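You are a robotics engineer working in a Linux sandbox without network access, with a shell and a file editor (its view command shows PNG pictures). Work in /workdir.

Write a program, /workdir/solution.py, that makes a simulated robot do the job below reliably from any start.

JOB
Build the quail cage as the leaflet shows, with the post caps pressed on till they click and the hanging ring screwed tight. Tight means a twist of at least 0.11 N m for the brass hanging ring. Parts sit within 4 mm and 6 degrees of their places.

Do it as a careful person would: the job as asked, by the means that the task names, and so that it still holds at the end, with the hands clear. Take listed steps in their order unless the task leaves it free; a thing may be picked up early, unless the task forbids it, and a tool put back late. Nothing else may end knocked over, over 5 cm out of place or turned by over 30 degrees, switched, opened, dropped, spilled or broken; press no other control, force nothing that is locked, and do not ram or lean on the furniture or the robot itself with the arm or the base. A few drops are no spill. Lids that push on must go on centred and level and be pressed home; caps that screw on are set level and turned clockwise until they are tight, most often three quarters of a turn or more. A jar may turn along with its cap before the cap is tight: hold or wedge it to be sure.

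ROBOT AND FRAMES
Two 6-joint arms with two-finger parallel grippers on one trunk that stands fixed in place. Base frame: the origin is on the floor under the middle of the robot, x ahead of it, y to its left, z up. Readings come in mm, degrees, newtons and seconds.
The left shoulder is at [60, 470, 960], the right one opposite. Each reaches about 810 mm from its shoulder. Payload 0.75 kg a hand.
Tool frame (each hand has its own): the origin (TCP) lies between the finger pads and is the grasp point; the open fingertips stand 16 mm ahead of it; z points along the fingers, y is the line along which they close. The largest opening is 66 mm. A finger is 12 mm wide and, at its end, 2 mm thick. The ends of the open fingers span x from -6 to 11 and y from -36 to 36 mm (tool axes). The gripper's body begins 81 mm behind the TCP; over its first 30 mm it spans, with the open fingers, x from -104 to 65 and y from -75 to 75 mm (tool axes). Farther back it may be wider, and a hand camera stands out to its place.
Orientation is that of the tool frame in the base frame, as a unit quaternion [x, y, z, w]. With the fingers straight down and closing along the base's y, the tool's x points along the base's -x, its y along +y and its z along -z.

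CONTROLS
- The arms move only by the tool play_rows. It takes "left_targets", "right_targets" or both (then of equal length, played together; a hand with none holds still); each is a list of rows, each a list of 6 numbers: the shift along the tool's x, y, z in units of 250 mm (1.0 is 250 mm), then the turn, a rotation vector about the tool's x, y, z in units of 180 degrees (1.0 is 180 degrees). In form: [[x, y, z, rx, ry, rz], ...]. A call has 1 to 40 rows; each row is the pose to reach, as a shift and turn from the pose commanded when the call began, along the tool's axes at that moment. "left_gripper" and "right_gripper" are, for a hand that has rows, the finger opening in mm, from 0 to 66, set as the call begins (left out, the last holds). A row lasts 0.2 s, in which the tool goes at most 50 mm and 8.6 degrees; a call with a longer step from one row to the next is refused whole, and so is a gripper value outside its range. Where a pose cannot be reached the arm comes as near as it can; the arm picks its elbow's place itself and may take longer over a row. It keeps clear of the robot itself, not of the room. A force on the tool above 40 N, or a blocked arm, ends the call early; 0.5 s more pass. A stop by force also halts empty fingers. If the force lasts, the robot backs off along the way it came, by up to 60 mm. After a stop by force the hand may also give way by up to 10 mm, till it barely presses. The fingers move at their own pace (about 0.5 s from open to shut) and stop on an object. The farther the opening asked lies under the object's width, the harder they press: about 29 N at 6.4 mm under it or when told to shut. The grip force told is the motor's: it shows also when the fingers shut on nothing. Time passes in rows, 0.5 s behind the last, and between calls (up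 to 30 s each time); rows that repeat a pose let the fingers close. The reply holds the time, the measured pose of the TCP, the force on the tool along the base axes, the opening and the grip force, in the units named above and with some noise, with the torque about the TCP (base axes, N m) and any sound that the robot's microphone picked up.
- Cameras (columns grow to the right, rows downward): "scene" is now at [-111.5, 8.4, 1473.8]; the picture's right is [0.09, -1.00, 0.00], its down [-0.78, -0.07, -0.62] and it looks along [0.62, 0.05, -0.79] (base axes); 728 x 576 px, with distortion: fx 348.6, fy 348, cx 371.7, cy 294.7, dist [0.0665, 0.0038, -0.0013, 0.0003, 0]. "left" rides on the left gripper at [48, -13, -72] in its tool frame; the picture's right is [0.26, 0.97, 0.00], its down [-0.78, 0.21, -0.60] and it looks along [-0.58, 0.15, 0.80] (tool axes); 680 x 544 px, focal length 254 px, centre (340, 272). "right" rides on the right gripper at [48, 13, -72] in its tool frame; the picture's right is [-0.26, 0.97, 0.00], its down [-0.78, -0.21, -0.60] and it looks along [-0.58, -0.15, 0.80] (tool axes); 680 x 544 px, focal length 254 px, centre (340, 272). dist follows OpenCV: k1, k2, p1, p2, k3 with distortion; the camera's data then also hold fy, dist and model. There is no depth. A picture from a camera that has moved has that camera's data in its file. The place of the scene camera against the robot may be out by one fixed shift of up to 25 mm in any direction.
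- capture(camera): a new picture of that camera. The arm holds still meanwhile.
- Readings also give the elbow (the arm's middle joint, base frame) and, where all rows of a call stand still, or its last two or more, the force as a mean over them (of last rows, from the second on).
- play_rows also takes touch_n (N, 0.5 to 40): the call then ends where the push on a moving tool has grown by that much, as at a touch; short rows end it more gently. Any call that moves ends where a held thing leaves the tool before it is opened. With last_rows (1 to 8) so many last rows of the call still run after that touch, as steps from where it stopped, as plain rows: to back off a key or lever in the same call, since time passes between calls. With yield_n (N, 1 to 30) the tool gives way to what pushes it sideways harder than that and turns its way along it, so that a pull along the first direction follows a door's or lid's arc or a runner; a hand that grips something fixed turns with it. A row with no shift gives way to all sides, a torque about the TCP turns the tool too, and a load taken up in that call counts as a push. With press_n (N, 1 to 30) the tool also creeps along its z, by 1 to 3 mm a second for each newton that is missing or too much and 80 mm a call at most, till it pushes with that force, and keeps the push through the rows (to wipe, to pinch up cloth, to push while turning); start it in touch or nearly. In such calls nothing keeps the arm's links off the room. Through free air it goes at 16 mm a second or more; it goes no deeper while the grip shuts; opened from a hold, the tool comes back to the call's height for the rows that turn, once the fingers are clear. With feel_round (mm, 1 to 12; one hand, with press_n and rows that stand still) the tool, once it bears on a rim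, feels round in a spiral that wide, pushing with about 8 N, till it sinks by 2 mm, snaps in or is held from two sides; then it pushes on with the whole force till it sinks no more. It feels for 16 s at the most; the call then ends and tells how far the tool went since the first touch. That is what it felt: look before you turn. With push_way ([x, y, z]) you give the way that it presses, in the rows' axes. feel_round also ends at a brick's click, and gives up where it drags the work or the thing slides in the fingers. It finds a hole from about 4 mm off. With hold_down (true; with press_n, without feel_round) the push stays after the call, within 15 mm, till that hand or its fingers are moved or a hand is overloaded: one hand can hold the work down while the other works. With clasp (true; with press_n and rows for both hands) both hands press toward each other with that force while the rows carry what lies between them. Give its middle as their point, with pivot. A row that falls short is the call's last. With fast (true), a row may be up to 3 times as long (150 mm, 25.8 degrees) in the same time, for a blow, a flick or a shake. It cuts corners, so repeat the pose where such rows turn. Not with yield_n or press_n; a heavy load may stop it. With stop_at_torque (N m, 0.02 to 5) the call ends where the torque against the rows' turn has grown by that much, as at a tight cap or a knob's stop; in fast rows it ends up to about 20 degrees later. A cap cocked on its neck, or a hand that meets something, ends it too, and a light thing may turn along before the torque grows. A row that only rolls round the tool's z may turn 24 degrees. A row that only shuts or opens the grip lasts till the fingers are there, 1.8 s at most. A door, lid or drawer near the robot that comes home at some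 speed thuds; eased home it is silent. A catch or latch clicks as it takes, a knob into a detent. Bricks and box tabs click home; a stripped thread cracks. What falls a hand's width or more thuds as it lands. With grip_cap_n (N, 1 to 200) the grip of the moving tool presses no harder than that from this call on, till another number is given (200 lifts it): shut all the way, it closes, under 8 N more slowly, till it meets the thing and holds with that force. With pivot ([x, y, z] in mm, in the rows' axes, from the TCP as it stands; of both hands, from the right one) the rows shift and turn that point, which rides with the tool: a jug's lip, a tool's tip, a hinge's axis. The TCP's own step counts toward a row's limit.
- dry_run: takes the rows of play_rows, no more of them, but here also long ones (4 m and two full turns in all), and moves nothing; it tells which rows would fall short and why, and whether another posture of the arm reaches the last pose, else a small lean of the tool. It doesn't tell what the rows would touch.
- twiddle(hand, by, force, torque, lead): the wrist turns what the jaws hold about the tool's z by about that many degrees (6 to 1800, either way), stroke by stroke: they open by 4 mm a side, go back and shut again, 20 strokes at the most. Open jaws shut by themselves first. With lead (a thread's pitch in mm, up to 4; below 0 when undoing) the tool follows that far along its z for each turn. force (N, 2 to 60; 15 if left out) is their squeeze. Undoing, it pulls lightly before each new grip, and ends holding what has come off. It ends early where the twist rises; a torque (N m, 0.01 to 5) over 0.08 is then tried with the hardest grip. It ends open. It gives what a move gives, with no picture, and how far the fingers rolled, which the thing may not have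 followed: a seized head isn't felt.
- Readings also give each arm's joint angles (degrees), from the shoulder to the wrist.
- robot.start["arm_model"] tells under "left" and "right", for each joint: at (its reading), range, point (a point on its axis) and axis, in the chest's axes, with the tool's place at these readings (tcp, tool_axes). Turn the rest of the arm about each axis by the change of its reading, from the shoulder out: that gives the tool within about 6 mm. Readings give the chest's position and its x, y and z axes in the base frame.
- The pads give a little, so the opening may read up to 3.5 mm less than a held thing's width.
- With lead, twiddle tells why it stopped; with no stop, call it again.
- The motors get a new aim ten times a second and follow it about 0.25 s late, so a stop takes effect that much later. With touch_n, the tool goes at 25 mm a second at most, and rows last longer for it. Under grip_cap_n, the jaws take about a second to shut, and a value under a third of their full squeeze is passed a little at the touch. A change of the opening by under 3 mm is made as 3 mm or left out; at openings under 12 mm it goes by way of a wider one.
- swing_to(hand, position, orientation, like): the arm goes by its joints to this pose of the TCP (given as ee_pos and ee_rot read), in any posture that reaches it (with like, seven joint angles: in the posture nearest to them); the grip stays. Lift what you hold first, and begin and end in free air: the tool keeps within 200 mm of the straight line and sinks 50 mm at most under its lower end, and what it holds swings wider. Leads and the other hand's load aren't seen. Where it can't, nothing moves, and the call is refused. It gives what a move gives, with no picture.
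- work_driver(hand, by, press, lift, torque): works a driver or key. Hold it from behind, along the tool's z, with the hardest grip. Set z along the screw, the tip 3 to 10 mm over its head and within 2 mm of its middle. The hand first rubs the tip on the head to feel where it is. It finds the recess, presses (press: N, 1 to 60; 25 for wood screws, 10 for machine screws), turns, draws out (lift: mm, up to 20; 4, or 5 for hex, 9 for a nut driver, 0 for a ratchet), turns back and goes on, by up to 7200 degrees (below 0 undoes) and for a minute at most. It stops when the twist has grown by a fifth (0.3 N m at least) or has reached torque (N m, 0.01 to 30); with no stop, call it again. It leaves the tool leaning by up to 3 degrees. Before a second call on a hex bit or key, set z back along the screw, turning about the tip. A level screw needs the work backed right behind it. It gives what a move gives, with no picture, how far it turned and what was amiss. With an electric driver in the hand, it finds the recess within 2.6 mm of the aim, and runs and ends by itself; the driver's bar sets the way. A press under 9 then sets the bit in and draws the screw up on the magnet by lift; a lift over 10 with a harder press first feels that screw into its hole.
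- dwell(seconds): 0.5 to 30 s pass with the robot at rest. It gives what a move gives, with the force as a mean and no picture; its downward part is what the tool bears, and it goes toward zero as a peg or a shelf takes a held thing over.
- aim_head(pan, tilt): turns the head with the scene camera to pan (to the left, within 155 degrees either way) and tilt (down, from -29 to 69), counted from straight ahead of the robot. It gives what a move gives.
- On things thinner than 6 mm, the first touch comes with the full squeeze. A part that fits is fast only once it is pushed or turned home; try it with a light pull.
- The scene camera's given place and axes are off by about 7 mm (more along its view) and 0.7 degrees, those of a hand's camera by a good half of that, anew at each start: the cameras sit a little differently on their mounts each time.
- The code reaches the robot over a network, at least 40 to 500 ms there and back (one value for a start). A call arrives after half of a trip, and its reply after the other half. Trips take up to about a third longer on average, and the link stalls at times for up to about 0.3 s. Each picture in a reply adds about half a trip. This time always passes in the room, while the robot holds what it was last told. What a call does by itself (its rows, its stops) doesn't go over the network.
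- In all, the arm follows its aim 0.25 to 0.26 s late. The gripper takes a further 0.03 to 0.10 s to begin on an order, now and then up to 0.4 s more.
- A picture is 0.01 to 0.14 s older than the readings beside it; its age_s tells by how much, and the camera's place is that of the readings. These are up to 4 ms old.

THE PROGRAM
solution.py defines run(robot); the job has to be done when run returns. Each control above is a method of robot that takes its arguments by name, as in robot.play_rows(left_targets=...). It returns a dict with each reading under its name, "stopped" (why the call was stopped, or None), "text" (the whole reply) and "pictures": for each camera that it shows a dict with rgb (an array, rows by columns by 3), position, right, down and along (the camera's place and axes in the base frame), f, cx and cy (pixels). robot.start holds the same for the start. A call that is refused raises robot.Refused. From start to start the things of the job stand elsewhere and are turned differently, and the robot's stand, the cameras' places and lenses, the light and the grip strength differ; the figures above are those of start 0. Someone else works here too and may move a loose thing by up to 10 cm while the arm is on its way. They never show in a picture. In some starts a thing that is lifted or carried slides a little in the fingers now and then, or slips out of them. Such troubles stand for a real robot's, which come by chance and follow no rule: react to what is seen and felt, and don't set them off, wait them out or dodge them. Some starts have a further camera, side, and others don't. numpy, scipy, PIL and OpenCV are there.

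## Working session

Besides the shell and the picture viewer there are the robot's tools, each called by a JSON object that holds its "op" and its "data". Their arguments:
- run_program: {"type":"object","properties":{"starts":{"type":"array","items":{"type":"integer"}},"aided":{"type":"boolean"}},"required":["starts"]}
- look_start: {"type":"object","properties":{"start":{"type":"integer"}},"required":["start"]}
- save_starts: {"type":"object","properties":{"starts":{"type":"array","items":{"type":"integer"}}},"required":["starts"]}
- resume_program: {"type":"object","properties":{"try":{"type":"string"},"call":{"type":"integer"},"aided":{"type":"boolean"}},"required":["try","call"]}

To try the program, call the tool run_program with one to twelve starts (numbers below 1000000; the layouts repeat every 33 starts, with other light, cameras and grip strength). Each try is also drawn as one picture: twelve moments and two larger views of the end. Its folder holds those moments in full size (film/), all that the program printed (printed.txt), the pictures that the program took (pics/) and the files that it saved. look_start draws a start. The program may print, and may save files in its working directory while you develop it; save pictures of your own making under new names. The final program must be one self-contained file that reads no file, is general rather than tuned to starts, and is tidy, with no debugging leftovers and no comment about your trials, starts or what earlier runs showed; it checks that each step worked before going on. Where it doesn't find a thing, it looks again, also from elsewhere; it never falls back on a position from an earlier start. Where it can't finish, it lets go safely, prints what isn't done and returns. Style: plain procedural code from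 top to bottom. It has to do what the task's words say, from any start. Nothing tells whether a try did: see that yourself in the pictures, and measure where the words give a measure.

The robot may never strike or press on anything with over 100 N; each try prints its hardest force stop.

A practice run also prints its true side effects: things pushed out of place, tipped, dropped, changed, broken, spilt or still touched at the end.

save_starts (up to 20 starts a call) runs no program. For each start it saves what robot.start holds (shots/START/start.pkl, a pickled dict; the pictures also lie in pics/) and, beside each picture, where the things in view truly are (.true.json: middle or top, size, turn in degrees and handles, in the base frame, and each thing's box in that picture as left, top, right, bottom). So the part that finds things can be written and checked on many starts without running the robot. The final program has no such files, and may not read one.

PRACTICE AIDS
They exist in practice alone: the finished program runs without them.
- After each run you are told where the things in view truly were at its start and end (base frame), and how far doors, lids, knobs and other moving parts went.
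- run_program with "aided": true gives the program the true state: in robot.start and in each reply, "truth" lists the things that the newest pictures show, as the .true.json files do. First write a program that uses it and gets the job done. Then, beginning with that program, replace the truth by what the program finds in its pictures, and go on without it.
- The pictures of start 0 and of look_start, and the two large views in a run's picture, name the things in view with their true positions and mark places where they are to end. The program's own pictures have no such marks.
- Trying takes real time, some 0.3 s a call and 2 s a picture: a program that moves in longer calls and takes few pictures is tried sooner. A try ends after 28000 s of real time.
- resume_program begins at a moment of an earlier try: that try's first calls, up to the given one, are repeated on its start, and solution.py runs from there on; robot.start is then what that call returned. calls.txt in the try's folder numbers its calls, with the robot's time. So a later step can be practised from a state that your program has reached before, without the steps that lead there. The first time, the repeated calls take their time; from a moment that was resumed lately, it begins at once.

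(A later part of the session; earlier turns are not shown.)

```bash
cd /workdir; cat src/z_run.py src/e_look.py; cat dev/t2.py; cat build.sh
```

```text
# ---------------------------------------------------------------- the whole job

def begin(robot):
    start = robot.start
    W.robot, W.x, W.P, W.bodies, W.arm = robot, np.zeros(0), np.zeros((0, 0)), {}, {}
    W.placed, W.fastened, W.capped, W.post_at, W.rank, W.clicks = [], [], [], {}, 0, 0
    W.pics, W.shares, W.hints, W.rests, W.failed = [], {}, [], {}, {}
    W.shapes, W.grasps, W.dice = make_shapes(), make_grasps(), np.random.default_rng(0)
    W.gain = {camera: np.ones(3) for camera in HANDS + ("scene",)}
    put("trunk", None, np.eye(4), np.zeros(6))
    for hand in HANDS:
        q = joints_read(hand, start)
        mount = inv(forward(hand, q, False)) @ camera_pose(start["pictures"][hand])
        W.arm[hand] = SimpleNamespace(
            q=q, aim=q, way=np.zeros(6, int), lag=LAG.copy(), local_lag=0 * LAG, anchored=False, held=None, grasp=None,
            home=None, job=None, opening=start[hand + "_opening"], lens=lens_of(hand, start["pictures"][hand]),
            mount=mount, offset=new_block(JOINT_OFFSET), play=new_block(JOINT_PLAY))
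        put(hand + " base", None, pose(SHOULDER[hand]), [4.5, 4.5, 4, 0.35, 0.35, 0])
        put(hand + " eye", hand, mount, [4.5, 4.5, 5.5, 0.35, 0.35, 0.35])
    for hand in HANDS:
        fit(develop(hand, start["pictures"][hand]), hand)
        W.arm[hand].lens.hidden = finger_mask(W.arm[hand].lens)


def overview():
    """A picture of the scene camera in which the racks are found; if need be, the head is turned."""
    for pan, tilt in ((None, None), (0, 48), (18, 55), (-18, 55)):
        if pan is not None:
            order("aim_head", pan=pan, tilt=tilt)
        data = capture("scene")
        put("scene eye", None, camera_pose(data), [14, 14, 14, 0.7, 0.7, 0.7])
        pic = develop("scene", data)
        if find_racks(pic):
            return pic
    raise Trouble("the racks are not found")


def survey():
    """Finds all parts, and with them the errors of the arms."""
    for hand in HANDS:
        anchor(hand)
        rise = line(hand, where(hand), lifted(where(hand), 1040 - where(hand)[2, 3]))
        if rise and where(hand)[2, 3] < 1020:
            drive(hand, rise)
        park(hand)
    pic = overview()
    for name in ("roof", "floor"):
        discover(pic, [name])
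    hunt(PARTS, [place for name in ("cap", "dish", "blue") for place in blobs(pic, name)], first=HANDS * 3)
    W.site = building_place()


def make_room():
    """Clears the floor's way. Each arm gets a cap, and the ring goes to the arm that can stand over the roof."""
    hands = {"ring": min(HANDS, key=lambda hand: distance_from(hand, W.site[:3, 3]))}
    for hand in HANDS:
        spare = [cap for cap in CAPS if cap not in hands]
        hands[min(spare, key=lambda cap: distance_from(hand, where(cap)[:3, 3]))] = hand
    for name in sorted(SMALL, key=lambda name: (name in hands, name not in WELLS)):
        with suppress(Trouble):
            attempt(clear_away, name, hands.get(name))
        if holder(name):
            withdraw(holder(name))


def free_hand(hand):
    """After a step that did not work, lets go of what has gone in and takes the hand out of touch."""
    arm = W.arm[hand]
    if arm.held and arm.opening < 2:
        name, arm.held = arm.held, None
        W.hints, W.bodies[name].present = [where(name)[:3, 3]], False
        W.bodies[name].parent = None
    if arm.held and has_entered(arm.job):
        let_go(hand, arm.job, where(arm.held))
    if not arm.held and arm.opening < 60:
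        set_fingers(hand, min(arm.opening + 14, 66))
    if room(hand, angles(hand), tool_balls(hand), solids(without=hand)) < 12:
        up, back = lifted(where(hand), 25), where(hand) @ pose([0, 0, -30])
        ends = [end for end in ((up, back) if arm.held else (back, up)) if line(hand, where(hand), end)]
        if ends:
            slide(hand, ends[0], free=False)
    if not arm.anchored:
        anchor(hand)


def grip_anew(hand):
    """Puts down a part that the hand could not deliver as it holds it. A panel would fall over, so it is only
    stood up between the loosened fingers and taken again."""
    arm, job = W.arm[hand], down_job(hand)
    if job.name == "roof":
        return put_back(hand)
    if job.name not in PANELS:
        return bring(job, None)
    seat = job.seats()[set_down(hand, job)]
    set_fingers(hand, 12)
    slide(hand, seat @ arm.grasp.pose, 0.2, free=False)
    settle(hand, seat @ arm.grasp.pose, TIPS, 1.5, 2)
    set_fingers(hand, 0)
    put(job.name, hand, inv(where(hand)) @ seat, 2 * SLIP + 1)
    slide(hand, lifted(where(hand), 35), 0.2, free=False)


def attempt(step, *arguments):
    """Does a step, with up to five more tries."""
    for count in range(5):
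        try:
            return step(*arguments)
        except Trouble as trouble:
            print("Trying again:", trouble)
        for hand in HANDS:
            with suppress(Trouble):
                free_hand(hand)
                if count % 2 and W.arm[hand].held:
                    grip_anew(hand)
    return step(*arguments)


def build():
    """The steps of the leaflet, in its order."""
    attempt(draw_floor)
    W.placed.append("floor")
    for name in WELLS:
        attempt(place_cup, name)
    for _ in POSTS:
        attempt(place_post)
    for side in ("left", "back", "right"):
        attempt(place_wall, side)
    attempt(place, panel_job("gate", SIDES["front"]))
    attempt(place, panel_job("door", SIDES["front"], PANEL_HEIGHT["gate"]))
    attempt(place_roof)
    W.clicks = 0
    for _ in CAPS:
        attempt(place_cap)
    attempt(place_ring)


def put_back(hand):
    """Sets what a hand still holds down where it was taken from."""
    arm = W.arm[hand]
    parent, local = arm.home
    bring(new_job(arm.held, lambda: [where(parent) @ local], 25 if parent else 0, base=parent, hover=45), None)


def withdraw(hand):
    """Lets go of all that a hand holds, and takes it clear of the cage."""
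    arm = W.arm[hand]
    for way in (free_hand, put_back, grip_anew):
        if arm.held:
            with suppress(Trouble):
                way(hand)
    for _ in range(3):
        with suppress(Trouble):
            if arm.held:
                set_fingers(hand, min(arm.opening + 13, 66))
                W.bodies[arm.held].present, arm.held = False, None
            free_hand(hand)
            return park(hand)
    print(f"Not done: the {hand} hand could not be taken clear")


def run(robot):
    begin(robot)
    try:
        attempt(survey)
        make_room()
        build()
    except Trouble as trouble:
        print(f"Stopped, as {trouble}. Not done:", ", ".join(name for name in PARTS if name not in W.placed))
    for hand in sorted(HANDS, key=lambda side: not W.arm[side].held):
        withdraw(hand)
# ---------------------------------------------------------------- looking

PAD_X = 2.7  # the middle of the pads in the tool's frame
TIPS = [(PAD_X, 0, 12)]
SLIP = np.array([0.8, 0.15, 0.8, 0.4, 1.0, 0.3])  # how a part may shift in the fingers between two looks
NUDGE = np.array([1.0, 1.0, 0.1, 0.1, 0.1, 1.5])  # and how on the table


def capture(camera):
    data = W.robot.capture(camera=camera)["pictures"][camera]
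    if camera in HANDS:
        q = backward(camera, camera_pose(data) @ inv(W.arm[camera].mount), False)
        if q is not None and np.abs(q - W.arm[camera].q).max() < 3:
            note_joints(camera, q)
    return data


def take_pictures(cameras):
    W.pics = [develop(camera, data) for camera, data in [(camera, capture(camera)) for camera in cameras]]


def refit(names):
    """Fits the racks and these bodies to the last pictures. Returns each body's best share of edges found, or None
    where it was not in view; W.shares has them for each camera."""
    names, W.shares = ["racks"] + names, {}
    for pic in W.pics:
        groups = [("racks", [name for name in names if not holder(name)], 5.0)]
        if "floor" in names:
            groups.append(("floor", with_riders("floor"), 1.2))
        for root, group, least_sway in groups:
            view = joint_view(pic, where(pic.eye), group)
            if len(view.u) > 20:
                W.x += search(pic, view, locate(root)[1] - locate(pic.eye)[1], least_sway)
        cage = with_riders("floor") if "floor" in names else []
        W.shares[pic.camera] = {name: fit(pic, name, aligned=name in cage) for name in names}
    return {name: best_share(name) for name in names}


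def best_share(name):
    return max((shares[name] for shares in W.shares.values() if shares.get(name) is not None), default=None)


def group_share(name):
    """The middling share of a body and its riders."""
    shares = [share for share in map(best_share, with_riders(name)) if share is not None]
    return np.median(shares) if shares else None


def holder(name):
    return next((hand for hand in HANDS if W.arm[hand].held == name), None)


def agreement(name):
    """Grows with each edge of a body and its riders that the last pictures show, and falls with each that is not."""
    total = 0.0
    for pic in W.pics:
        view = joint_view(pic, where(pic.eye), with_riders(name))
        if len(view.u):
            offset, clear = edge_offsets(pic, view, 1.0)
            total += np.sum(((clear > 0) & (np.abs(offset) < 1)) - 0.4)
    return total


def slide_plane(name):
    """The plane (x and y of a frame) in which a body may have slid, by how much (mm, mm, degrees), and how well
    its pose is known once the slide has been found."""
    M, parent = where(name), W.bodies[name].parent
    if parent is None:
        return pose(middle_ball(name, M)[0, :3]), np.array([8, 8, 10]), 2 * NUDGE
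    normal, middle, spread, rest = M[:3, 1], M[:3, 3], (breadth(name) / 4, 2, 3), np.ones(6)
    if parent in HANDS:
        normal, middle, spread, rest = where(parent)[:3, 1], carry(where(parent), TIPS[0]), (13, 4, 15), 2 * SLIP + 1
    down = unit(cross(normal, cross(normal, UP + 1e-3)))
    return pose(middle, np.c_[down, cross(normal, down), normal]), np.array(spread), rest


def slid(name, farther=1):
    """The pose that fits the last pictures best if a body has slid a good way, or None if it has not."""
    (frame, spread, _), views = slide_plane(name), []
    spread, count = spread * [farther, farther, 1], 1500 * farther
    for pic in W.pics:
        view = joint_view(pic, where(pic.eye), with_riders(name))
        edge_on = abs(unit(where(pic.eye)[:3, 3] - frame[:3, 3]) @ frame[:3, 2]) < 0.3
        if len(view.u) >= 12 and not (name in PANELS and edge_on):
            views.append((pic, thinned(view, 130)))
    guesses = W.dice.normal(size=(count, 3)) * W.dice.uniform(0.3, 1.5, (count, 1)) * spread
    for blur in (4, 2, 2, 1, 1) if views else ():
        guesses[0] = 0
        merit = -0.004 * np.square(guesses / spread).sum(1) - bool(holder(name)) * (np.abs(guesses[:, 0] - 10) > 14)
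        cos, sin = np.cos(np.radians(guesses[:, 2:])), np.sin(np.radians(guesses[:, 2:]))
        for pic, view in views:
            x, y, z = carry(inv(frame), view.points).T
            moved = np.stack([cos * x - sin * y + guesses[:, :1], sin * x + cos * y + guesses[:, 1:2], 0 * cos + z], -1)
            u = project(pic, inv(frame) @ where(pic.eye), moved)
            merit += ((edge_scores(pic, view, u, blur) - 0.3) * inside(pic, u)).sum(1) / 130
        best = guesses[np.argsort(-merit)[:12]]
        guesses = np.vstack([guesses[:1], best, np.repeat(best, 25, 0) + 0.6 * blur * W.dice.normal(size=(300, 3))])
    if not views or np.abs(best[0]).max() < 2:
        return None
    return frame @ flat(*best[0, :2], 0, best[0, 2]) @ inv(frame) @ where(name)


def rolled(name):
    """The pose that fits the last picture best if a part on the table has rolled or tipped over."""
    before = belief()
    M = scan(W.pics[-1], name, middle_ball(name, where(name))[0, :3])[1]
    believe(*before)
    W.bodies[name].present = True
    return M


def fits_poorly(name):
    if name == "floor":
        return not found(group_share(name), 0.62)
    return any(shares[name] is not None and shares[name] < 0.6 for shares in W.shares.values())


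def other_poses(name):
    """One after the other, the poses worth trying for a body that may have been jolted, have slid or have rolled."""
    if fits_poorly(name):
        yield where(name)
    if fits_poorly(name) or name != "floor":
        yield slid(name)
    if fits_poorly(name) and name == "floor":
        yield slid(name, 4)
    if name in [*CAPS, "ring"] and W.bodies[name].parent is None and not found(best_share(name), 0.75):
        yield rolled(name)


def look(cameras, names, suspects=()):
    """Takes pictures and fits these bodies. For each of the suspects it also tries other poses."""
    take_pictures(cameras)
    before = belief()
    refit(names)
    for name in suspects:
        for M in other_poses(name):
            if M is not None:
                stayed, score, local = belief(), agreement(name), inv(where(W.bodies[name].parent)) @ M
                believe(*before)
                shift(name, local, slide_plane(name)[2])
                changed = belief()
                refit(names)
                if found(group_share(name)) and agreement(name) > max(score, 0) * 1.1 + 5:
                    before = changed
                else:
                    believe(*stayed)
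    return {name: best_share(name) for name in names}


def found(share, least=0.45):
    return share is not None and share >= least


def unsure(hand):
    """How far (mm) the tool may be from where it is thought to be among the things."""
    J = speeds(locate(hand)[1] - locate("racks")[1], where(hand)[:3, 3])
    return np.trace(J @ W.P @ J.T) ** 0.5


def camera_at(hand, place, target, row, roll):
    """The tool pose that has the camera at this place, seeing the target in this row of its picture."""
    lens, mount = W.arm[hand].lens, W.arm[hand].mount
    ray = unit(mount[:3, :3] @ [0, (row - lens.centre[1]) / lens.f, 1])
    sight = unit(target - place)
    frames = [np.c_[a, unit(cross(a, b)), cross(a, unit(cross(a, b)))]
              for a, b in ((sight, (SHOULDER[hand] - target) * [1, 1, 0] - 300 * UP), (ray, np.array([1.0, 0, 0])))]
    R = frames[0] @ turn([roll, 0, 0]) @ frames[1].T
    return pose(place - R @ mount[:3, 3], R)


def viewpoints(hand, target, world, other, distances=(150, 330), rises=(10, 75), count=28):
    """Postures, clear of everything, from which the hand's camera sees the target."""
    home, postures = np.degrees(np.arctan2(*(SHOULDER[hand] - target)[1::-1])), []
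    on_tool = tool_balls(hand, 66) + [0, 0, 0, 1.5 * unsure(hand)]
    for _ in range(400 + 30 * count):
        azimuth, rise = home + W.dice.uniform(-110, 110), W.dice.uniform(*rises)
        place = target + W.dice.uniform(*distances) * turn([0, 0, azimuth]) @ turn([0, -rise, 0])[:, 0]
        q = reach(hand, camera_at(hand, place, target, W.dice.uniform(110, 240), W.dice.uniform(-180, 180)))
        if q is not None and strain(q) < 1.0 and room(hand, q, on_tool, world, other) > 20:
            postures.append(q)
            if len(postures) == count:
                break
    return postures


def doubt(hand, q, name, M, subject, world, balls):
    """How unsure (mm) the subject's points on a body at the pose M would be after a picture from the posture q."""
    arm = W.arm[hand]
    view = visible_edges(arm.lens, forward(hand, q) @ arm.mount, name, M, world, balls)
    H = information(view, np.minimum(view.contrast / 40, 1)) @ view.row if len(view.u) >= 16 else np.zeros((6, 6))
    spread = inv(inv(subject.sway @ subject.sway.T) + H)
    levers = [speeds(np.eye(6), point) * [[1], [1], [0.5]] for point in subject.points]
    return np.mean([np.trace(S @ spread @ S.T) for S in levers]) ** 0.5


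def subject_at(points, frame, spread):
    """Points to be watched, which may be off by shifts along and turns about the frame's axes."""
    shifts = np.vstack([frame[:3, :3], np.zeros((3, 3))])
    return SimpleNamespace(points=points, sway=np.hstack([shifts, twists(frame[:3, 3], frame[:3, :3].T)]) * spread)


def watch(hand, subjects, busy, moved, afresh):
    """Takes a free hand to where its camera best shows the subjects, if afresh from another side than now. busy
    holds the balls of the other arm in each posture that it will take, first the one in which it is watched."""
    world, taken, now = solids(moved=moved), np.vstack(busy), angles(hand)
    poses = {name: moved.get(name, where(name)) for name in subjects}
    target = np.vstack([subject.points for subject in subjects.values()]).mean(0)
    postures = viewpoints(hand, target, world, taken)
    if W.arm[hand].opening > 60 and room(hand, now, tool_balls(hand), world, taken) > 14:
        postures.append(now)

    def sight(q):
        return unit(((forward(hand, q) @ W.arm[hand].mount)[:3, 3] - target) * [1, 1, 0])

    def cost(q):
        doubts = [doubt(hand, q, name, poses[name], subject, world, busy[0]) for name, subject in subjects.items()]
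        stale = (sight(q) @ sight(now)) ** 2 if afresh else 0.08 * (q is not now)
        return np.mean(doubts) + 0.0004 * np.abs(q - now).sum() + 0.1 * strain(q) + stale

    for q in sorted(postures, key=cost)[:6]:
        if q is now:
            return
        path = route(hand, q, 66)
        if path is not None:
            return drive(hand, path, opening=66)
    park(hand)


def dev_build(STOP):
    if 'floor' not in W.placed:
        make_room();attempt(draw_floor);W.placed.append('floor')
    if STOP=='floor':return
    if STOP!='ring':
        for name in WELLS:
            if name not in W.placed:attempt(place_cup,name)
    for _ in range(4-len(W.post_at)):attempt(place_post)
    if STOP!='ring':
        for side in list(SIDES)[sum(name in W.placed for name in PANELS):3]:attempt(place_wall,side)
        for job in (panel_job("gate",SIDES["front"]),panel_job("door",SIDES["front"],PANEL_HEIGHT["gate"])):
            if job.name not in W.placed:attempt(place,job)
    if 'roof' not in W.placed:attempt(place_roof)
    W.clicks=0
    if STOP!='ring':
        for _ in range(4-len(W.capped)):attempt(place_cap)
    attempt(place_ring)
def dev_run(robot):
    STOP=os.environ.get('STOP','@STOP@');DV.quiet=@QUIET@
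    if not RESUME:
        begin(robot);attempt(survey)
        for h in HANDS:say(h,W.x[W.arm[h].offset],W.x[W.bodies[h+' base'].block],W.x[W.bodies[h+' eye'].block])
        say('racks',where('racks')[:2,3],'floor',where('floor')[:2,3],round(yaw_of(where('floor'))),'site',W.site[:2,3],round(yaw_of(W.site)))
    if STOP=='survey':return
    try:dev_build(STOP)
    except Trouble as t:print('STOPPED AS',t);say(traceback.format_exc())
    for hand in sorted(HANDS, key=lambda side: not W.arm[side].held):withdraw(hand)
#!/bin/bash
# build.sh            -> final file;  [STOP=..] [QUIET=0] build.sh main.py [checkpoint] -> development build
cd /workdir
if [ -z "$1" ]; then cat src/*.py | sed -e :a -e '/^\n*$/{$d;N;ba' -e '}' > solution.py
else (cat src/*.py dev/dog.py dev/tru.py dev/hook.py; echo "DOG=${DOG:-4500};RESUME='${2:+/workdir/$2}'"; sed "s/@STOP@/$STOP/;s/@QUIET@/${QUIET:-0}/" $1) > solution.py; fi
python3 -m py_compile solution.py
```

```bash
cd /workdir; ls runs | tail -20; cat dev/lg.py; cat dev/hook.py | head -120
```

```text
022_start24
022_start25
022_start26
022_start29
022_start3
022_start5
022_start7
022_start9
023_start10
023_start13
023_start14
023_start15
023_start16
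023_start2
023_start26
023_start3
023_start4
023_start6
023_start7
023_start8
import sys,re,glob,numpy as np
run,a,b=sys.argv[1],int(sys.argv[2]),int(sys.argv[3]);mv='m' in sys.argv[4:];out=[]
for l in open(glob.glob(f'/workdir/runs/{run}')[0]+'/log.txt'):
    m=re.match(r'\[(\d+) \d+s\] *(.*)',l)
    if not m or not a<=int(m[1])<=b:continue
    t=re.sub(r' +',' ',m[2]).replace('[ ','[').replace(' ]',']')
    if re.match(r'[lr] \[',t) and not mv or t.startswith(('anchor','plan')) and 'p' not in sys.argv[4:] and not mv:continue
    if t.startswith('fingers') and not mv and not t.startswith('fingers 0'):continue
    if t.startswith('est-true'):
        E=[(n,np.array(list(map(float,v.split()))),tt) for n,v,tt in re.findall(r'(\w+(?: \d)?)\[(.*?)\](t\S+)',t[9:])];f=[e for e in E if e[0]=='floor']
        out[-1]+=' |'+(f' F{f[0][1][:2]}' if f else '')+''.join(f' {n}{(v-(f[0][1] if f else 0)).round(1)}{tt}' for k,(n,v,tt) in enumerate(E) if n!='floor' and(k==len(E)-1 or abs(v-(f[0][1] if f else 0)).max()>2.5));out[-1]=re.sub(r' +',' ',out[-1]);continue
    if t.startswith('look'):t=re.sub(r'racks=\d+ ','',t[5:]).replace('post','p').replace('floor','f').replace('wall','w')
    if t.startswith('CK'):t=t.split(' wall ')[0] if 'place wall' not in t else t
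    out.append(m[1]+' '+t[:230])
print('\n'.join(out))
# ---- development instrumentation (never in the final file)
import pickle,time,traceback,os
np.set_printoptions(precision=2,suppress=True,linewidth=200)
DV=SimpleNamespace(n=0,log=[],truth={},last={},t0=time.time(),quiet=False)
class Proxy:
    def __init__(s,r):s.r=r;s.start=r.start;s.Refused=r.Refused
    def __getattr__(s,k):
        def f(**a):
            r=getattr(s.r,k)(**a);DV.n+=1
            if r.get('truth'):
                DV.truth=r['truth']
                for t in DV.truth:
                    if sum(w in t['name'] for w in('floor','cup','dish','gate','door','roof','ring')):
                        o=DV.last.get(t['name']);DV.last[t['name']]=t
                        if o and (norm(np.subtract(o['centre'],t['centre']))>6 or abs(wrap(o['yaw']-t['yaw']))>6) and not any(a.held and TN[kind(a.held)] in t['name'] for a in W.arm.values()):say('MOVED',t['name'],o['centre'],o['yaw'],t['centre'],t['yaw'])
            if r.get('stopped'):say('STOPPED',k,r['stopped'])
            t=r.get('text','')
            for w in('heard','click','thud','crack','sound'):
                if w in t:say('SOUND',[l for l in t.split('\n') if w in l]);break
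            return r
        return f
_print=print
def say(*a):
    with open('log.txt','a') as f:_print(f'[{DV.n} {getattr(W,"reply",{}).get("clock",0):.0f}s]',*a,file=f)
def print(*a,**k):say('PRINT',*a);_print(f'[{DV.n}]',*a,flush=True)
def off6(M,G):return np.r_[(M-G)[:3,3],turn_of(M[:3,:3]@G[:3,:3].T)].round(1)
def wrap_(name,after=None,before=None):
    f=globals()[name]
    def g(*a,**k):
        b=before(*a,**k) if before else None
        r=f(*a,**k)
        if after:after(r,b,*a,**k)
        return r
    globals()[name]=g
def overlay(pic,names=None,sc=1):
    im=cv2.resize(np.clip(pic.rgb,0,255).astype(np.uint8)[:,:,::-1],None,fx=sc,fy=sc,interpolation=cv2.INTER_CUBIC);C=where(pic.eye);w=solids();b=arm_balls_seen(pic.camera)
    for n in names or [n for n in W.bodies if known(n)]:
        v=visible_edges(pic,C,n,where(n),w,b)
        if not len(v.u):continue
        o,c=edge_offsets(pic,v,1.)
        for p,ok in zip(v.u,(c>0)&(abs(o)<1)):cv2.circle(im,tuple(int(a) for a in np.rint((p+.5)*sc-.5)),1 if sc>1 else 0,(0,255,0) if ok else (255,0,255),-1)
    return im
def state():return {**{k:v for k,v in vars(W).items() if k not in('robot','shapes','grasps','pics','reply')},'arm':{h:SimpleNamespace(**{**vars(a),'job':None}) for h,a in W.arm.items()}}
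def ck(tag):
    pickle.dump((DV.n,state()),open(f'ck_{DV.n}.pkl','wb'));say('CK',tag,'wall %.0f cpu %.0f'%(time.time()-DV.t0,time.process_time()))
TN=dict(floor='floor',roof='roof',dish='dish',blue='blue',yellow='yellow',post='corner post',wall='wall',gate='gate',door='door',cap='cap',ring='ring')
def tr(names):
    out=[]
    for n in names:
        if not known(n) or len(names)>12:continue
        h=W.shapes[kind(n)].hull;c=carry(where(n),(h.min(0)+h.max(0))/2)
        T=[t for t in DV.truth if TN[kind(n)] in t['name']]
        if T:
            t=min(T,key=lambda t:norm(c-t['centre']))
            if norm(c-t['centre'])<40:out.append(f"{n}{(c-t['centre']).round(1)}t{t['tilt']}/{np.degrees(np.arccos(min(where(n)[2,2],1))):.1f}")
    if out:say('      est-true',*out)
def _look(r,b,cams,names,suspects=()):
    say('look',''.join(c[0] for c in cams),' '.join(f"{k.replace(' ','')}={v*100:.0f}" for k,v in r.items() if v is not None),*[f'{n}:{off6(where(n),M)}' for n,M in b[0].items() if abs(off6(where(n),M)).max()>1.5 and len(names)<12])
    tr(names)
    for i,p in enumerate(W.pics):
        k=DV.n-len(W.pics)+1+i;cv2.imwrite(f'o_{k:04d}.jpg',overlay(p,list(r),2),[1,75])
    open(f'st_{DV.n}.pkl','wb').write(pickle.dumps((DV.n,pickle.loads(b[1]),cams,names,suspects)))
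wrap_('shift',lambda r,b,n,*a:say('    try slid',n,off6(where(n),b)),lambda n,*a:where(n))
wrap_('look',_look,lambda cams,names,suspects=():({n:where(n) for n in names},pickle.dumps(state())))
def _disc(r,b,pic,names):
    new=[n for n in b if known(n)]
    if b:say('  discover',pic.camera,*[f'{n}{where(n)[:3,3].round()}' for n in new],'scans',*DV.scans)
    DV.scans=[]
DV.scans=[]
wrap_('discover',_disc,lambda pic,names:missing(names))
wrap_('scan',lambda r,b,pic,n,s:r[0] and DV.scans.append(f'{n[:3]}{r[0]*100:.0f}'))
def _drive(r,b,hand,path,pace=0,opening=None,free=True):
    a=W.arm[hand];DV.log.append((DV.n,hand,b,a.q.copy(),a.aim.copy(),a.way.copy(),free,a.held,path[-1]-joint_error(hand),W.reply[hand+'_force'],W.reply[hand+'_wrist_torque']))
    if not DV.quiet:say(' ',hand[0],forward(hand,path[-1])[:3,3].round(1),'err',off6(where(hand),forward(hand,path[-1])),'F',W.reply[hand+'_force'],'' if free else 'c')
wrap_('drive',_drive,lambda hand,*a,**k:(W.arm[hand].q.copy(),W.arm[hand].aim.copy()))
wrap_('set_fingers',lambda r,b,h,o:say('  fingers',o,W.arm[h].opening,W.reply[h+'_finger_force']))
wrap_('anchor',lambda r,b,h:say('  anchor',h,W.arm[h].q-W.arm[h].aim))
wrap_('plan',lambda c,b,job,*a:say('plan',job.name,c and (c.hand,float(round(c.cost,2)),'tilt',int(np.degrees(np.arccos(-c.grasp.pose[2,2]))+.5),'w',c.grasp.width,c.grasp.point,'drop',c.drop)))
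wrap_('press',lambda r,b,h,t,f:say('  pressed',f,off6(where(h),t),W.reply[h+'_force'],W.arm[h].opening,'clicks',W.clicks))
wrap_('hand_over',lambda r,b,n,*a:say('presser',n,r[0],int(np.degrees(np.arccos(-r[1].pose[2,2]))+.5)))
wrap_('pegs_fit',lambda r,b:say('pegs_fit',r,*[f'{W.post_at[c][-1]}{lean_at(c)[:2].round(1)}' for c in range(4)]))
wrap_('stroke',lambda r,b,h,s,*a:say('stroke',a,'%.0f'%r[0],r[1],'tips over knob %.1f'%(carry(where(h),[0,0,16])[2]-s[2,3])))
wrap_('grip_anew',None,lambda h:say('GRIP ANEW',W.arm[h].held))
wrap_('roll_to',lambda r,b,h,*a,**k:say('  roll',a,k,r,'q5 %.0f'%W.arm[h].q[5],off6(where(h),b)[:3],W.reply[h+'_wrist_torque'],W.reply[h+'_force']),lambda h,*a,**k:where(h))
wrap_('sits',lambda r,b,j:j.mates and not holder(j.name) and misfit(j)[0]<60 and say('  sits',j.name,r,np.round(misfit(j),1)))
wrap_('go_on',lambda r,b,*a:say('  go_on %.1f'%r))
wrap_('lower',lambda r,b,*a:say('  lowered to %.1f'%r))
wrap_('attempt',None,lambda f,*a:ck(f.__name__+' '+' '.join(str(getattr(x,'name',x)) for x in a)))
def run(robot):
    _dog(DOG);robot=Proxy(robot)
    try:
        if RESUME:
            DV.n,st=pickle.load(open(RESUME,'rb'));vars(W).update(st);W.robot=robot;W.shapes=make_shapes();W.grasps=make_grasps();W.reply=robot.start
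            for k,v in dict(rests={},fastened=[],capped=[],shares={},pics=[],rank=0,clicks=0,failed={}).items():vars(W).setdefault(k,v)
            for a in W.arm.values():vars(a).setdefault('home',None);vars(a).setdefault('job',None)
            if 'floor' not in W.placed:W.post_at={};W.site=building_place()
        dev_run(robot)
        print('FINISHED')
    except Exception as e:say(traceback.format_exc());print("END",repr(e))
    finally:
        pickle.dump(DV.log,open('log.pkl','wb'));ck('end')
```

```bash
cd /workdir; for s in 26 4 10; do echo == $s; n=$(grep -m1 "fingers missed the ring on" runs/023_start$s/log.txt | sed 's/^\[\([0-9]*\).*/\1/'); python3 dev/lg.py 023_start$s $((n-22)) $n m | cut -c1-190; done
```

```text
== 26
906 roll (np.float64(-105.9), 8) {} True q5 106 [0.5 0.8 -3.1] [0.23, 0.27, 0.01] [2.7, -3.1, 4.5]
907 l [336.9 93.7 998.9] err [0.1 -0.3 -1.9 0.1 0.3 -0.] F [0.3, 0.1, -6.8] c
908 l [336.9 93.7 998.9] err [0.2 -0.5 1.1 -0.3 -0. -0.2] F [11.5, -15.4, 3.9] 
909 l [336.9 93.7 998.9] err [0. 0.1 0.4 -0. -0.2 -0.1] F [2.6, -2.5, 4.8] 
910 fingers 0 22.6 28.2
911 pressed 4 [-0.1 0.5 -0.3 0.2 -0. -0.1] [5.7, -6.3, 14.2] 22.6 clicks 0
912 roll (np.float64(79.1), 5) {'stop_at_torque': 0.17} True q5 -79 [-1.6 -1.3 -0.6] [0.17, 0.09, 0.05] [0.1, -2.4, 8.7]
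912 stroke (1,) 185 False tips over knob 6.0
913 fingers 52 51.6 0.2
914 roll (np.float64(-100.9), 8) {} True q5 101 [-0.3 0.6 -4.6] [-0.22, -0.09, -0.03] [-0.2, 2.0, 0.2]
915 l [336.9 93.7 998.9] err [-0.2 -0.2 -2. 0.3 0.2 0.3] F [-0.5, 1.0, -8.0] c
916 l [336.9 93.7 998.9] err [-0.3 0.7 0.3 0.1 0. -0.2] F [3.4, -6.1, -2.3] 
917 l [336.9 93.7 998.9] err [0.2 0.7 0.6 -0.1 0. 0.1] F [-6.3, 7.6, -1.1] 
918 l [336.9 93.7 998.9] err [0.8 0.1 -0.9 -0. 0.1 0.1] F [-9.0, 13.1, -4.5] 
919 fingers 0 22.6 28.4
920 pressed 4 [0.2 -1. -1.1 0.2 0.1 0.1] [3.4, -3.5, 12.0] 22.6 clicks 0
921 STOPPED play_rows stopped in row 38 (left hand): the torque grew by the amount asked; the commanded pose is now the measured one
921 roll (np.float64(84.3), 5) {'stop_at_torque': 0.17} False q5 -78 [-1.3 -0.2 -1.3] [0.02, 0.11, -0.18] [1.7, -0.8, 2.3]
921 stroke (1,) 179 True tips over knob 4.6
922 fingers 52 52.4 0.1
923 roll (np.float64(-102.3), 8) {} True q5 103 [0.3 -0.1 -0.1] [0.36, 0.14, -0.02] [2.8, -3.1, 1.6]
924 l [336.9 93.7 998.9] err [-0.6 -0.2 8.6 -0.9 -0.6 0.7] F [0.1, 0.0, -6.8] c
925 l [336.9 93.7 998.9] err [-0.4 0.5 9.1 -1. -0.3 0.8] F [-5.8, 5.2, -0.2] 
926 l [336.9 93.7 998.9] err [-1.6 0.3 8.7 -0.9 -0.1 0.8] F [-4.4, 7.6, -0.5] 
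927 l [336.9 93.7 998.9] err [-0.3 -0.8 8.4 -1.2 -0.4 0.6] F [-2.6, 3.8, -0.8] 
928 fingers 0 6.2 28.0
928 PRINT Trying again: the fingers missed the ring on its stud
== 4
891 fingers 52 51.6 0.0
892 roll (np.float64(-115.0), 8) {} True q5 115 [0.3 3. -9.9] [0.21, 0.24, -0.02] [0.5, -0.2, 2.8]
893 l [336.4 92.8 998.2] err [-0.1 -0.7 3.1 -0.5 -0.1 -0.] F [1.4, -1.2, -3.4] c
894 l [336.4 92.8 998.2] err [-0.5 1.9 -1.2 0.4 0. -0.1] F [0.3, 0.5, 1.8] 
895 l [336.4 92.8 998.2] err [0.3 -0.6 0.2 -0.1 0. -0.] F [-8.3, 13.0, -4.5] 
896 fingers 0 22.8 30.8
897 pressed 4 [-0.2 -0.9 0.1 -0.1 0.1 -0.3] [-4.5, 6.5, 5.3] 22.8 clicks 0
898 roll (np.float64(70.3), 5) {'stop_at_torque': 0.17} True q5 -70 [-1.3 -1.1 -0.8] [0.05, 0.13, 0.04] [-2.9, 1.9, 7.9]
898 stroke (1,) 184 False tips over knob 6.3
899 fingers 52 51.6 0.0
900 roll (np.float64(-109.9), 8) {} True q5 110 [-0.1 1.2 -2.8] [0.29, 0.12, -0.02] [1.5, -2.2, 4.6]
901 l [336.5 92.8 998.2] err [1.1 -2. -0.1 -0.3 -0.4 0.4] F [0.1, 0.0, -6.4] c
902 l [336.5 92.8 998.2] err [1. -0.7 0.7 -0.3 -0.1 0.1] F [8.9, -13.2, 1.2] 
903 l [336.5 92.8 998.2] err [-0.4 0.5 0.4 0. 0.1 -0.1] F [8.2, -10.3, -0.1] 
904 fingers 0 22.8 30.3
905 pressed 4 [-1.5 1.7 0.2 0.2 0.2 -0.3] [-5.8, 8.6, 3.3] 22.8 clicks 0
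906 roll (np.float64(75.8), 5) {'stop_at_torque': 0.17} True q5 -75 [-1.9 -2.2 -0.6] [-0.09, -0.18, 0.05] [0.4, -2.1, 8.4]
906 stroke (1,) 185 False tips over knob 6.6
907 fingers 52 51.6 0.0
908 roll (np.float64(-104.6), 8) {} True q5 104 [1.2 1.4 -9.] [0.1, -0.01, -0.02] [2.4, -3.6, 3.0]
909 l [336.5 92.7 998.2] err [-0.9 0.1 4. -0.2 -0.2 0.3] F [-0.1, 1.0, -5.6] c
910 l [336.5 92.7 998.2] err [-1.2 1.3 -1.2 0.1 0.1 0.1] F [1.2, -2.9, 5.5] 
911 l [336.5 92.7 998.2] err [-0.5 0.4 -2.9 0.4 0.4 -0.1] F [-8.4, 11.3, -5.1] 
912 l [336.5 92.7 998.2] err [-0. -0.7 7. -0.9 -0.7 -0.2] F [9.2, -13.8, 2.8] 
913 fingers 0 5.0 30.1
913 PRINT Trying again: the fingers missed the ring on its stud
== 10
981 roll (np.float64(63.900000000000006), 5) {'stop_at_torque': 0.17} True q5 -64 [-1.5 -1.1 -0.9] [0.0, -0.16, 0.06] [-0.9, 0.8, 7.8]
981 stroke (1,) 185 False tips over knob 5.1
982 fingers 52 51.6 0.1
983 roll (np.float64(-116.1), 8) {} True q5 116 [-0.3 0.6 -3.] [0.23, 0.09, -0.06] [0.3, -0.7, 3.6]
984 l [392.6 122.5 998.6] err [0.5 -1.1 3.2 -0.1 -0.1 0.2] F [2.6, -2.5, -5.0] c
985 l [392.6 122.5 998.6] err [0.1 -0.3 4.3 -0.2 -0.3 -0.1] F [11.6, -12.8, 3.7] 
986 l [392.6 122.5 998.6] err [0.8 0.8 -1. 0.2 0.1 -0.1] F [1.8, -1.9, 5.3] 
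987 l [392.6 122.5 998.6] err [0.5 1.2 -2.3 0.3 0.1 -0.1] F [6.6, -5.9, -0.8] 
988 fingers 0 22.5 27.0
989 pressed 4 [0.5 0.6 -2.3 0.1 -0.1 -0.1] [0.9, 1.2, 9.5] 22.5 clicks 0
990 roll (np.float64(69.7), 5) {'stop_at_torque': 0.17} True q5 -70 [-2.6 -4.2 -0.7] [-0.04, -0.31, 0.09] [-1.8, -0.7, 8.9]
990 stroke (1,) 185 False tips over knob 4.0
991 fingers 52 51.6 0.1
992 roll (np.float64(-110.4), 8) {} True q5 110 [0.1 1.4 -1.9] [-0.19, -0.21, -0.03] [-8.5, 8.2, -4.3]
993 l [392.6 122.4 998.6] err [-0.2 -0.3 1.3 -0. -0.1 0.1] F [-1.0, -0.7, -6.8] c
994 fingers 0 22.5 26.5
995 pressed 4 [-0.5 0.5 2.2 0. 0.1 0.2] [-1.1, 0.3, 6.2] 22.5 clicks 0
996 STOPPED play_rows stopped in row 35 (left hand): the torque grew by the amount asked; the commanded pose is now the measured one
996 roll (np.float64(75.0), 5) {'stop_at_torque': 0.17} False q5 -57 [-1.1 0. -0.8] [-0.21, -0.29, -0.03] [-7.2, 8.0, -0.9]
996 stroke (1,) 167 True tips over knob 8.4
997 fingers 52 52.5 0.1
998 roll (np.float64(-123.6), 8) {} True q5 124 [-0.1 -0.6 -0.2] [0.18, 0.16, -0.05] [3.4, -2.4, 2.0]
999 l [392.5 122.5 998.6] err [1.4 -1. -0.9 -0.2 -0.4 0.1] F [2.0, -3.2, 2.1] c
1000 l [392.5 122.5 998.6] err [1.9 -1.3 0.6 -0.4 -0.5 0.1] F [-2.3, 2.7, -3.1] 
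1001 l [392.5 122.5 998.6] err [0.5 -0.8 0.4 -0.2 -0.1 0.1] F [3.2, -5.3, 2.2] 
1002 l [392.5 122.5 998.6] err [-0.7 0.5 8.5 -0.9 -0.7 0.1] F [7.6, -6.5, -0.3] 
1003 fingers 0 7.5 26.8
1003 PRINT Trying again: the fingers missed the ring on its stud
```

```bash
cd /workdir; grep -h "PRINT\|CK\|STOPPED\|SOUND\|MOVED" runs/023_start15/log.txt | cut -c1-170 | sed 's/ wall [0-9]* cpu.*//' | tail -42
```

```text
[230 404s] CK place_post 
[264 452s] CK place_post 
[304 511s] CK place_post 
[384 627s] CK place_wall left
[424 689s] CK place_wall back
[465 752s] CK place_wall right
[594 964s] CK place gate
[633 1024s] CK place door
[670 1075s] CK place_roof 
[786 1290s] CK place_cap 
[829 1363s] SOUND ['heard: snap']
[832 1370s] CK place_cap 
[877 1445s] SOUND ['heard: snap']
[880 1451s] CK place_cap 
[934 1550s] STOPPED play_rows stopped in row 5 (left hand): the force on the tool passed its limit at 40 N (the readings are from after the stop); the commanded pose is n
[935 1552s] MOVED teal cage door [336.0, 170.0, 855.0] -177.0 [336.0, 158.0, 855.0] -178.0
[935 1552s] MOVED domed cage roof [341.0, 84.0, 944.0] -177.0 [338.0, 62.0, 933.0] -178.0
[935 1552s] SOUND ['heard: thud, thud']
[957 1600s] MOVED domed cage roof [338.0, 53.0, 929.0] -178.0 [338.0, 47.0, 926.0] -178.0
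[961 1609s] MOVED domed cage roof [338.0, 38.0, 920.0] -178.0 [339.0, 33.0, 916.0] -178.0
[962 1610s] MOVED domed cage roof [339.0, 33.0, 916.0] -178.0 [339.0, 25.0, 908.0] -178.0
[963 1611s] MOVED teal cage door [336.0, 137.0, 852.0] -178.0 [336.0, 129.0, 849.0] -178.0
[963 1611s] MOVED domed cage roof [339.0, 25.0, 908.0] -178.0 [339.0, 12.0, 896.0] -178.0
[964 1612s] MOVED teal cage door [336.0, 129.0, 849.0] -178.0 [331.0, 112.0, 838.0] -178.0
[964 1612s] MOVED domed cage roof [339.0, 12.0, 896.0] -178.0 [334.0, -18.0, 862.0] -178.0
[968 1618s] PRINT Trying again: no grasp brings the cap 1 to its place
[1101 1886s] PRINT Trying again: no grasp brings the cap 1 to its place
[1105 1900s] PRINT Trying again: the cap 1 is not where it was
[1109 1907s] MOVED cage floor [337.0, 85.0, 748.0] -178.0 [331.0, 93.0, 748.0] 178.0
[1109 1907s] MOVED yellow seed cup [372.0, 127.0, 765.0] -3.0 [368.0, 132.0, 765.0] -7.0
[1109 1907s] MOVED blue grit cup [300.0, 123.0, 765.0] 144.0 [296.0, 133.0, 765.0] 139.0
[1109 1907s] MOVED white sand dish [338.0, 51.0, 765.0] 9.0 [329.0, 59.0, 765.0] 5.0
[1109 1907s] MOVED red feeding gate [335.0, 158.0, 786.0] -177.0 [331.0, 181.0, 781.0] 169.0
[1109 1907s] MOVED teal cage door [331.0, 112.0, 838.0] -177.0 [320.0, 134.0, 831.0] 169.0
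[1109 1907s] MOVED domed cage roof [334.0, -18.0, 861.0] -177.0 [295.0, 1.0, 851.0] 170.0
[1109 1907s] SOUND ['heard: pop']
[1110 1925s] PRINT Trying again: the cap 1 is not where it was
[1111 1925s] SOUND ['heard: thud']
[1116 1939s] PRINT Trying again: the cap 1 is not where it was
[1121 1951s] PRINT STOPPED AS the cap 1 is not where it was
[1124 1962s] PRINT FINISHED
[1124 1962s] CK end
```

```bash
cd /workdir; python3 dev/lg.py 023_start15 880 945 m | cut -c1-220
```

```text
880 anchor left [-0.03 0.1 -0.02 0.09 -0.01 0.]
880 CK place_cap
880 plan cap 0 None
880 plan cap 1 ('right', 1.73, 'tilt', 48, 'w', 20.5, array([0., 0., 12.]), 'drop', 0)
880 plan cap 1 ('right', 1.73, 'tilt', 48, 'w', 20.5, array([0., 0., 12.]), 'drop', 0)
882 r [326.3 -251.3 786.1] err [1.2 1.1 1.5 0.6 0. -0.4] F [2.3, 0.2, 4.3] 
883 l [487.8 132.5 1014.2] err [-0.7 -0.9 0.2 -0.2 -0. 0.] F [-17.5, 5.0, -0.7] 
884 r cap1=85 cap 1:[-4.8 0.2 -0. 0. -0. 1.2]
885 r [330.1 -239.7 768.] err [2.3 0.6 1.2 0.2 -0. -0.4] F [-4.2, -3.7, 6.2] 
886 r cap1=92
887 r [332.6 -236.2 763.2] err [1.4 0.6 1.1 0.2 -0.2 -0.1] F [-4.1, -3.2, 6.8] 
888 r [332.6 -236.2 763.2] err [0.6 2. 0.7 0.6 -0.2 0.1] F [1.8, -0.1, 4.2] 
889 r [338. -227.9 750.6] err [0.6 -1.9 -0.6 -0. 0. -0.5] F [-4.1, -2.7, 6.9] 
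890 r [338. -227.9 750.6] err [0.2 1.3 0.4 0. -0.2 0.2] F [1.9, 0.6, -7.1] 
891 r [338. -227.9 750.6] err [0.7 -0.2 0.8 0.2 -0. -0.1] F [5.6, 3.6, -8.7] 
892 fingers 0 20.2 32.7
893 r [338.3 -228.6 786.2] err [1.6 -0.3 0.5 0.2 -0. -0.6] F [5.3, 3.0, -9.7] c
894 r cap1=100 cap 1:[-1.7 0.9 0.4 0.8 -0.4 -0.]
897 r [422.4 12.1 966.] err [4. -0.8 -0.8 0.3 0.2 -0.7] F [-8.4, -8.6, 1.2] 
899 try slid floor [0.7 -0.1 0.3 -0. 0.1 0.7]
899 try slid cap 1 [0.1 -0.1 -0.2 -2.3 0.6 0.]
899 lr p0=100 p2=34 p3=33 roof=87 f=30 cap1=79 p 2:[1.7 1. 0.2 -0. 0.1 0.7] p 3:[1.8 -1.1 0.5 -0. 0.1 0.7] roof:[0.2 -2.7 0.5 -0.1 0.1 0.1] | F[-1.9 4.4]
901 l [349.2 79. 1055.8] err [0.2 -1.3 0.9 -0.6 0.1 0.2] F [8.8, -12.0, 5.6] 
903 try slid floor [-0.1 -0.4 0.2 -0.2 -0.2 -0.]
903 lr p2=39 roof=77 cap1=75 dish:[0.7 -1.8 0.5 -0.5 -0.3 -0.2] blue:[1. -1.6 -0.3 -0.5 -0.3 -0.2] yellow:[1. -1.9 0.1 -0.5 -0.3 -0.2] p 0:[1.1 -2. -0. -0.3 -0.3 -0.2] p 2:[0.5 -2. 1.4 -0.5 -0.3 -0.2] f:[0.8 -1.7 0.3 -0.
905 l [438.8 116.7 991.3] err [-1.1 -1.1 -0.2 -0.2 0.5 -0.2] F [4.0, -0.2, 3.8] 
907 try slid floor [-1.2 0.2 -0.1 0.3 0.1 0.5]
907 lr p2=25 roof=69 f=32 cap1=77 yellow:[-1.6 0.6 0.1 0.3 0.1 0.5] p 0:[-1.9 0.9 0.3 0.1 0.3 0.4] p 1:[-1.8 -0.5 0.4 0.1 0.1 0.5] | F[-2.3 2.9] post 0[-2.7 2.1 -0.3]t0/0.3 roof[-1.5 3.1 2.7]t0/0.3
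908 r [423.2 12.4 953.1] err [0.9 -0.2 -0.2 0.1 0. -0.5] F [2.7, 0.8, 2.9] 
910 try slid floor [-0. -0.5 -0.1 0. -0. 0.2]
910 lr p2=41 roof=75 f=16 cap1=72 | F[-2.3 2.4] post 0[-2.9 2.5 -0.2]t0/0.3 roof[-1.4 3.5 2.7]t0/0.3
911 r [423.3 12.1 947.6] err [-0.5 0.4 0.6 0. -0.2 0.3] F [-1.7, -0.9, 3.2] 
912 r [423.3 12.1 944.1] err [0.3 -0.8 1.5 0.1 -0.2 0.2] F [-0.7, -0.2, 3.8] c
913 r [423.3 12.1 940.6] err [-0.3 -0.1 0.1 -0.1 -0.1 0.1] F [1.8, 1.3, 3.4] c
914 r [423.3 12.1 937.1] err [-0.4 0.1 1. -0. -0.2 0.1] F [1.1, 0.5, 3.5] c
915 r [423.3 12.1 934.6] err [0.4 -0.7 0.4 -0.1 0.1 -0.] F [-1.2, -0.4, 3.3] c
915 lowered to 0.4
916 fingers 33.5 33.1 0.1
917 r [423.4 -22.4 964.1] err [0.7 -0.1 0.6 0.3 0.1 0.] F [11.0, 9.4, -2.9] c
918 anchor right [0. 0.18 0.09 -0.18 0.02 -0.1]
920 try slid floor [0.6 -1.3 -0. 0.1 0.1 0.2]
920 lr p2=31 roof=79 f=21 cap1=82 | F[-2.2 2.1] post 0[-2.9 2.5 -0.5]t0/0.4 roof[-1.5 3.6 2.5]t0/0.2
920 sits cap 1 True [0.6 0.2]
921 r [330. -470. 1080.] err [0.4 -1. -1.8 -0.3 0.4 -0.3] F [9.0, 0.4, 3.0] 
922 l [423.2 23.9 978.9] err [-0.3 1.9 -1.7 0.1 0.3 -0.] F [-13.1, 17.3, -4.9] 
922 presser cap 1 left 12
924 try slid floor [0.1 0.3 -0. -0. 0. -0.6]
924 try slid floor [1.4 4.6 -0. -0. 0. -3.]
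924 try slid floor [1.8 5. -0. -0. 0. -3.3]
924 rl f=19 | F[-2.1 2.3] roof[-1.6 3.5 2.6]t0/0.2
925 l [423.1 23.7 961.9] err [0.8 -0.6 1.7 -0.2 -0.2 -0.1] F [16.5, -20.1, 4.8] 
926 l [423.1 23.7 961.9] err [-0.1 0.4 1.2 -0.2 -0.3 -0.1] F [16.3, -18.9, 3.8] 
927 l [423.1 23.7 953.9] err [-0.2 -0.9 -0.6 0.1 -0.1 -0.] F [-6.8, 8.8, 0.1] c
928 pressed 6 [-0.1 -1.1 -2.1 0.1 -0.1 -0.1] [5.8, -7.6, 11.1] 12.9 clicks 0
929 pressed 12 [-0.1 -1.4 -2.8 -0.1 -0.1 -0.] [-2.6, 2.8, 10.5] 13.3 clicks 0
930 pressed 18 [0. -1.5 -3.2 -0.1 -0.2 -0.] [-0.1, -1.0, 16.0] 13.7 clicks 0
931 pressed 24 [-0.7 -1.2 -3.3 -0.1 0. -0.1] [9.5, -12.1, 23.7] 13.8 clicks 0
932 pressed 30 [-1.8 -0.7 -3.7 -0.1 0.1 -0.1] [5.3, -7.5, 25.5] 14.2 clicks 0
933 pressed 36 [-2. -0.4 -3.9 0. 0.1 -0.1] [6.7, -7.9, 29.9] 14.2 clicks 0
934 STOPPED play_rows stopped in row 5 (left hand): the force on the tool passed its limit at 40 N (the readings are from after the stop); the commanded pose is now the measured one
934 pressed 42 [-1.7 -0.8 -2.9 -0.3 0. -0.1] [0.6, -1.5, 3.9] 14.0 clicks 0
935 MOVED teal cage door [336.0, 170.0, 855.0] -177.0 [336.0, 158.0, 855.0] -178.0
935 MOVED domed cage roof [341.0, 84.0, 944.0] -177.0 [338.0, 62.0, 933.0] -178.0
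935 SOUND ['heard: thud, thud']
935 pressed 0 [0.3 -0.9 5.8 -0.9 -0.6 0.] [2.0, -2.2, 4.0] 12.3 clicks 0
936 l [423.1 23.7 978.9] err [0.2 -1.5 12.8 -1.3 -1.2 -0.1] F [-14.4, 19.7, -7.4] c
937 anchor left [-0.03 0.38 -0.14 -0.01 0.22 0.]
939 try slid floor [-1. -0.9 -0. 0. -0. 0.1]
939 try slid floor [-7.7 -9.8 -0. 0. -0. -2.4]
939 try slid floor [-38.1 -59.7 -0. 0. -0. -9.1]
939 try slid cap 1 [0. 0. 0.1 -0. -0. 0.]
939 rl roof=23 f=11 cap1=6 | F[-1. 1.4] post 0[-3.2 12.8 -1.4]t7/0.3 post 1[-2.1 8.2 0.1]t7/1.0 roof[-1.5 26.5 13.6]t8/0.2
940 r [458.7 -33.1 942.6] err [-2.7 -0.9 -4.3 -0.3 1.2 0.4] F [-11.1, -6.9, 2.4] 
942 try slid floor [-6.9 -2.5 -0.1 -0.2 0.2 -2.4]
942 try slid floor [-4.4 -4.1 -0.1 -0.2 0.2 -7.]
942 try slid floor [34.7 -43.9 -0.1 -0.2 0.1 13.5]
942 try slid cap 1 [0. 0. 0.1 0.2 -0.2 0.]
942 try slid cap 1 [-0. -2.3 1.6 0.8 -0.2 0.]
942 rl p0=80 p2=18 p3=9 roof=71 f=49 cap1=13 dish:[-8.3 -2.6 0. -0.2 0.2 -2.4] blue:[-5.3 -1. -0.1 -0.2 0.2 -2.4] yellow:[-5.2 -4. -0.3 -0.2 0.2 -2.4] p 0:[-3. -5.8 -0.5 0.2 -2.5 -2.6] p 1:[-3.5 1.1 -0.1 -0.1 0.1 -2.4] p
943 r [399.6 -97.1 921.7] err [-1.4 -0.6 -3. 0.6 0.9 0.2] F [8.3, 4.3, -6.0] 
945 try slid floor [-0.1 0.4 0. -0.1 0. -0.]
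945 try slid floor [4.7 -1. 0. -0.1 0. -5.5]
945 try slid floor [-17.2 -69.3 0. -0.1 0. -13.9]
945 try slid cap 1 [0. -0. -0.1 -0. -0. 0.]
945 try slid cap 1 [-0.5 3.3 33.1 -5. 0.2 -0.1]
945 rl p2=13 p3=36 roof=36 f=6 cap1=16 | F[-8. -0.8] post 0[-2.4 9.4 -2.1]t7/2.2 post 1[ 1.5 12.2 -1. ]t7/1.1 roof[-0.6 29.3 14.7]t9/0.2
945 discover left scans cap69
```

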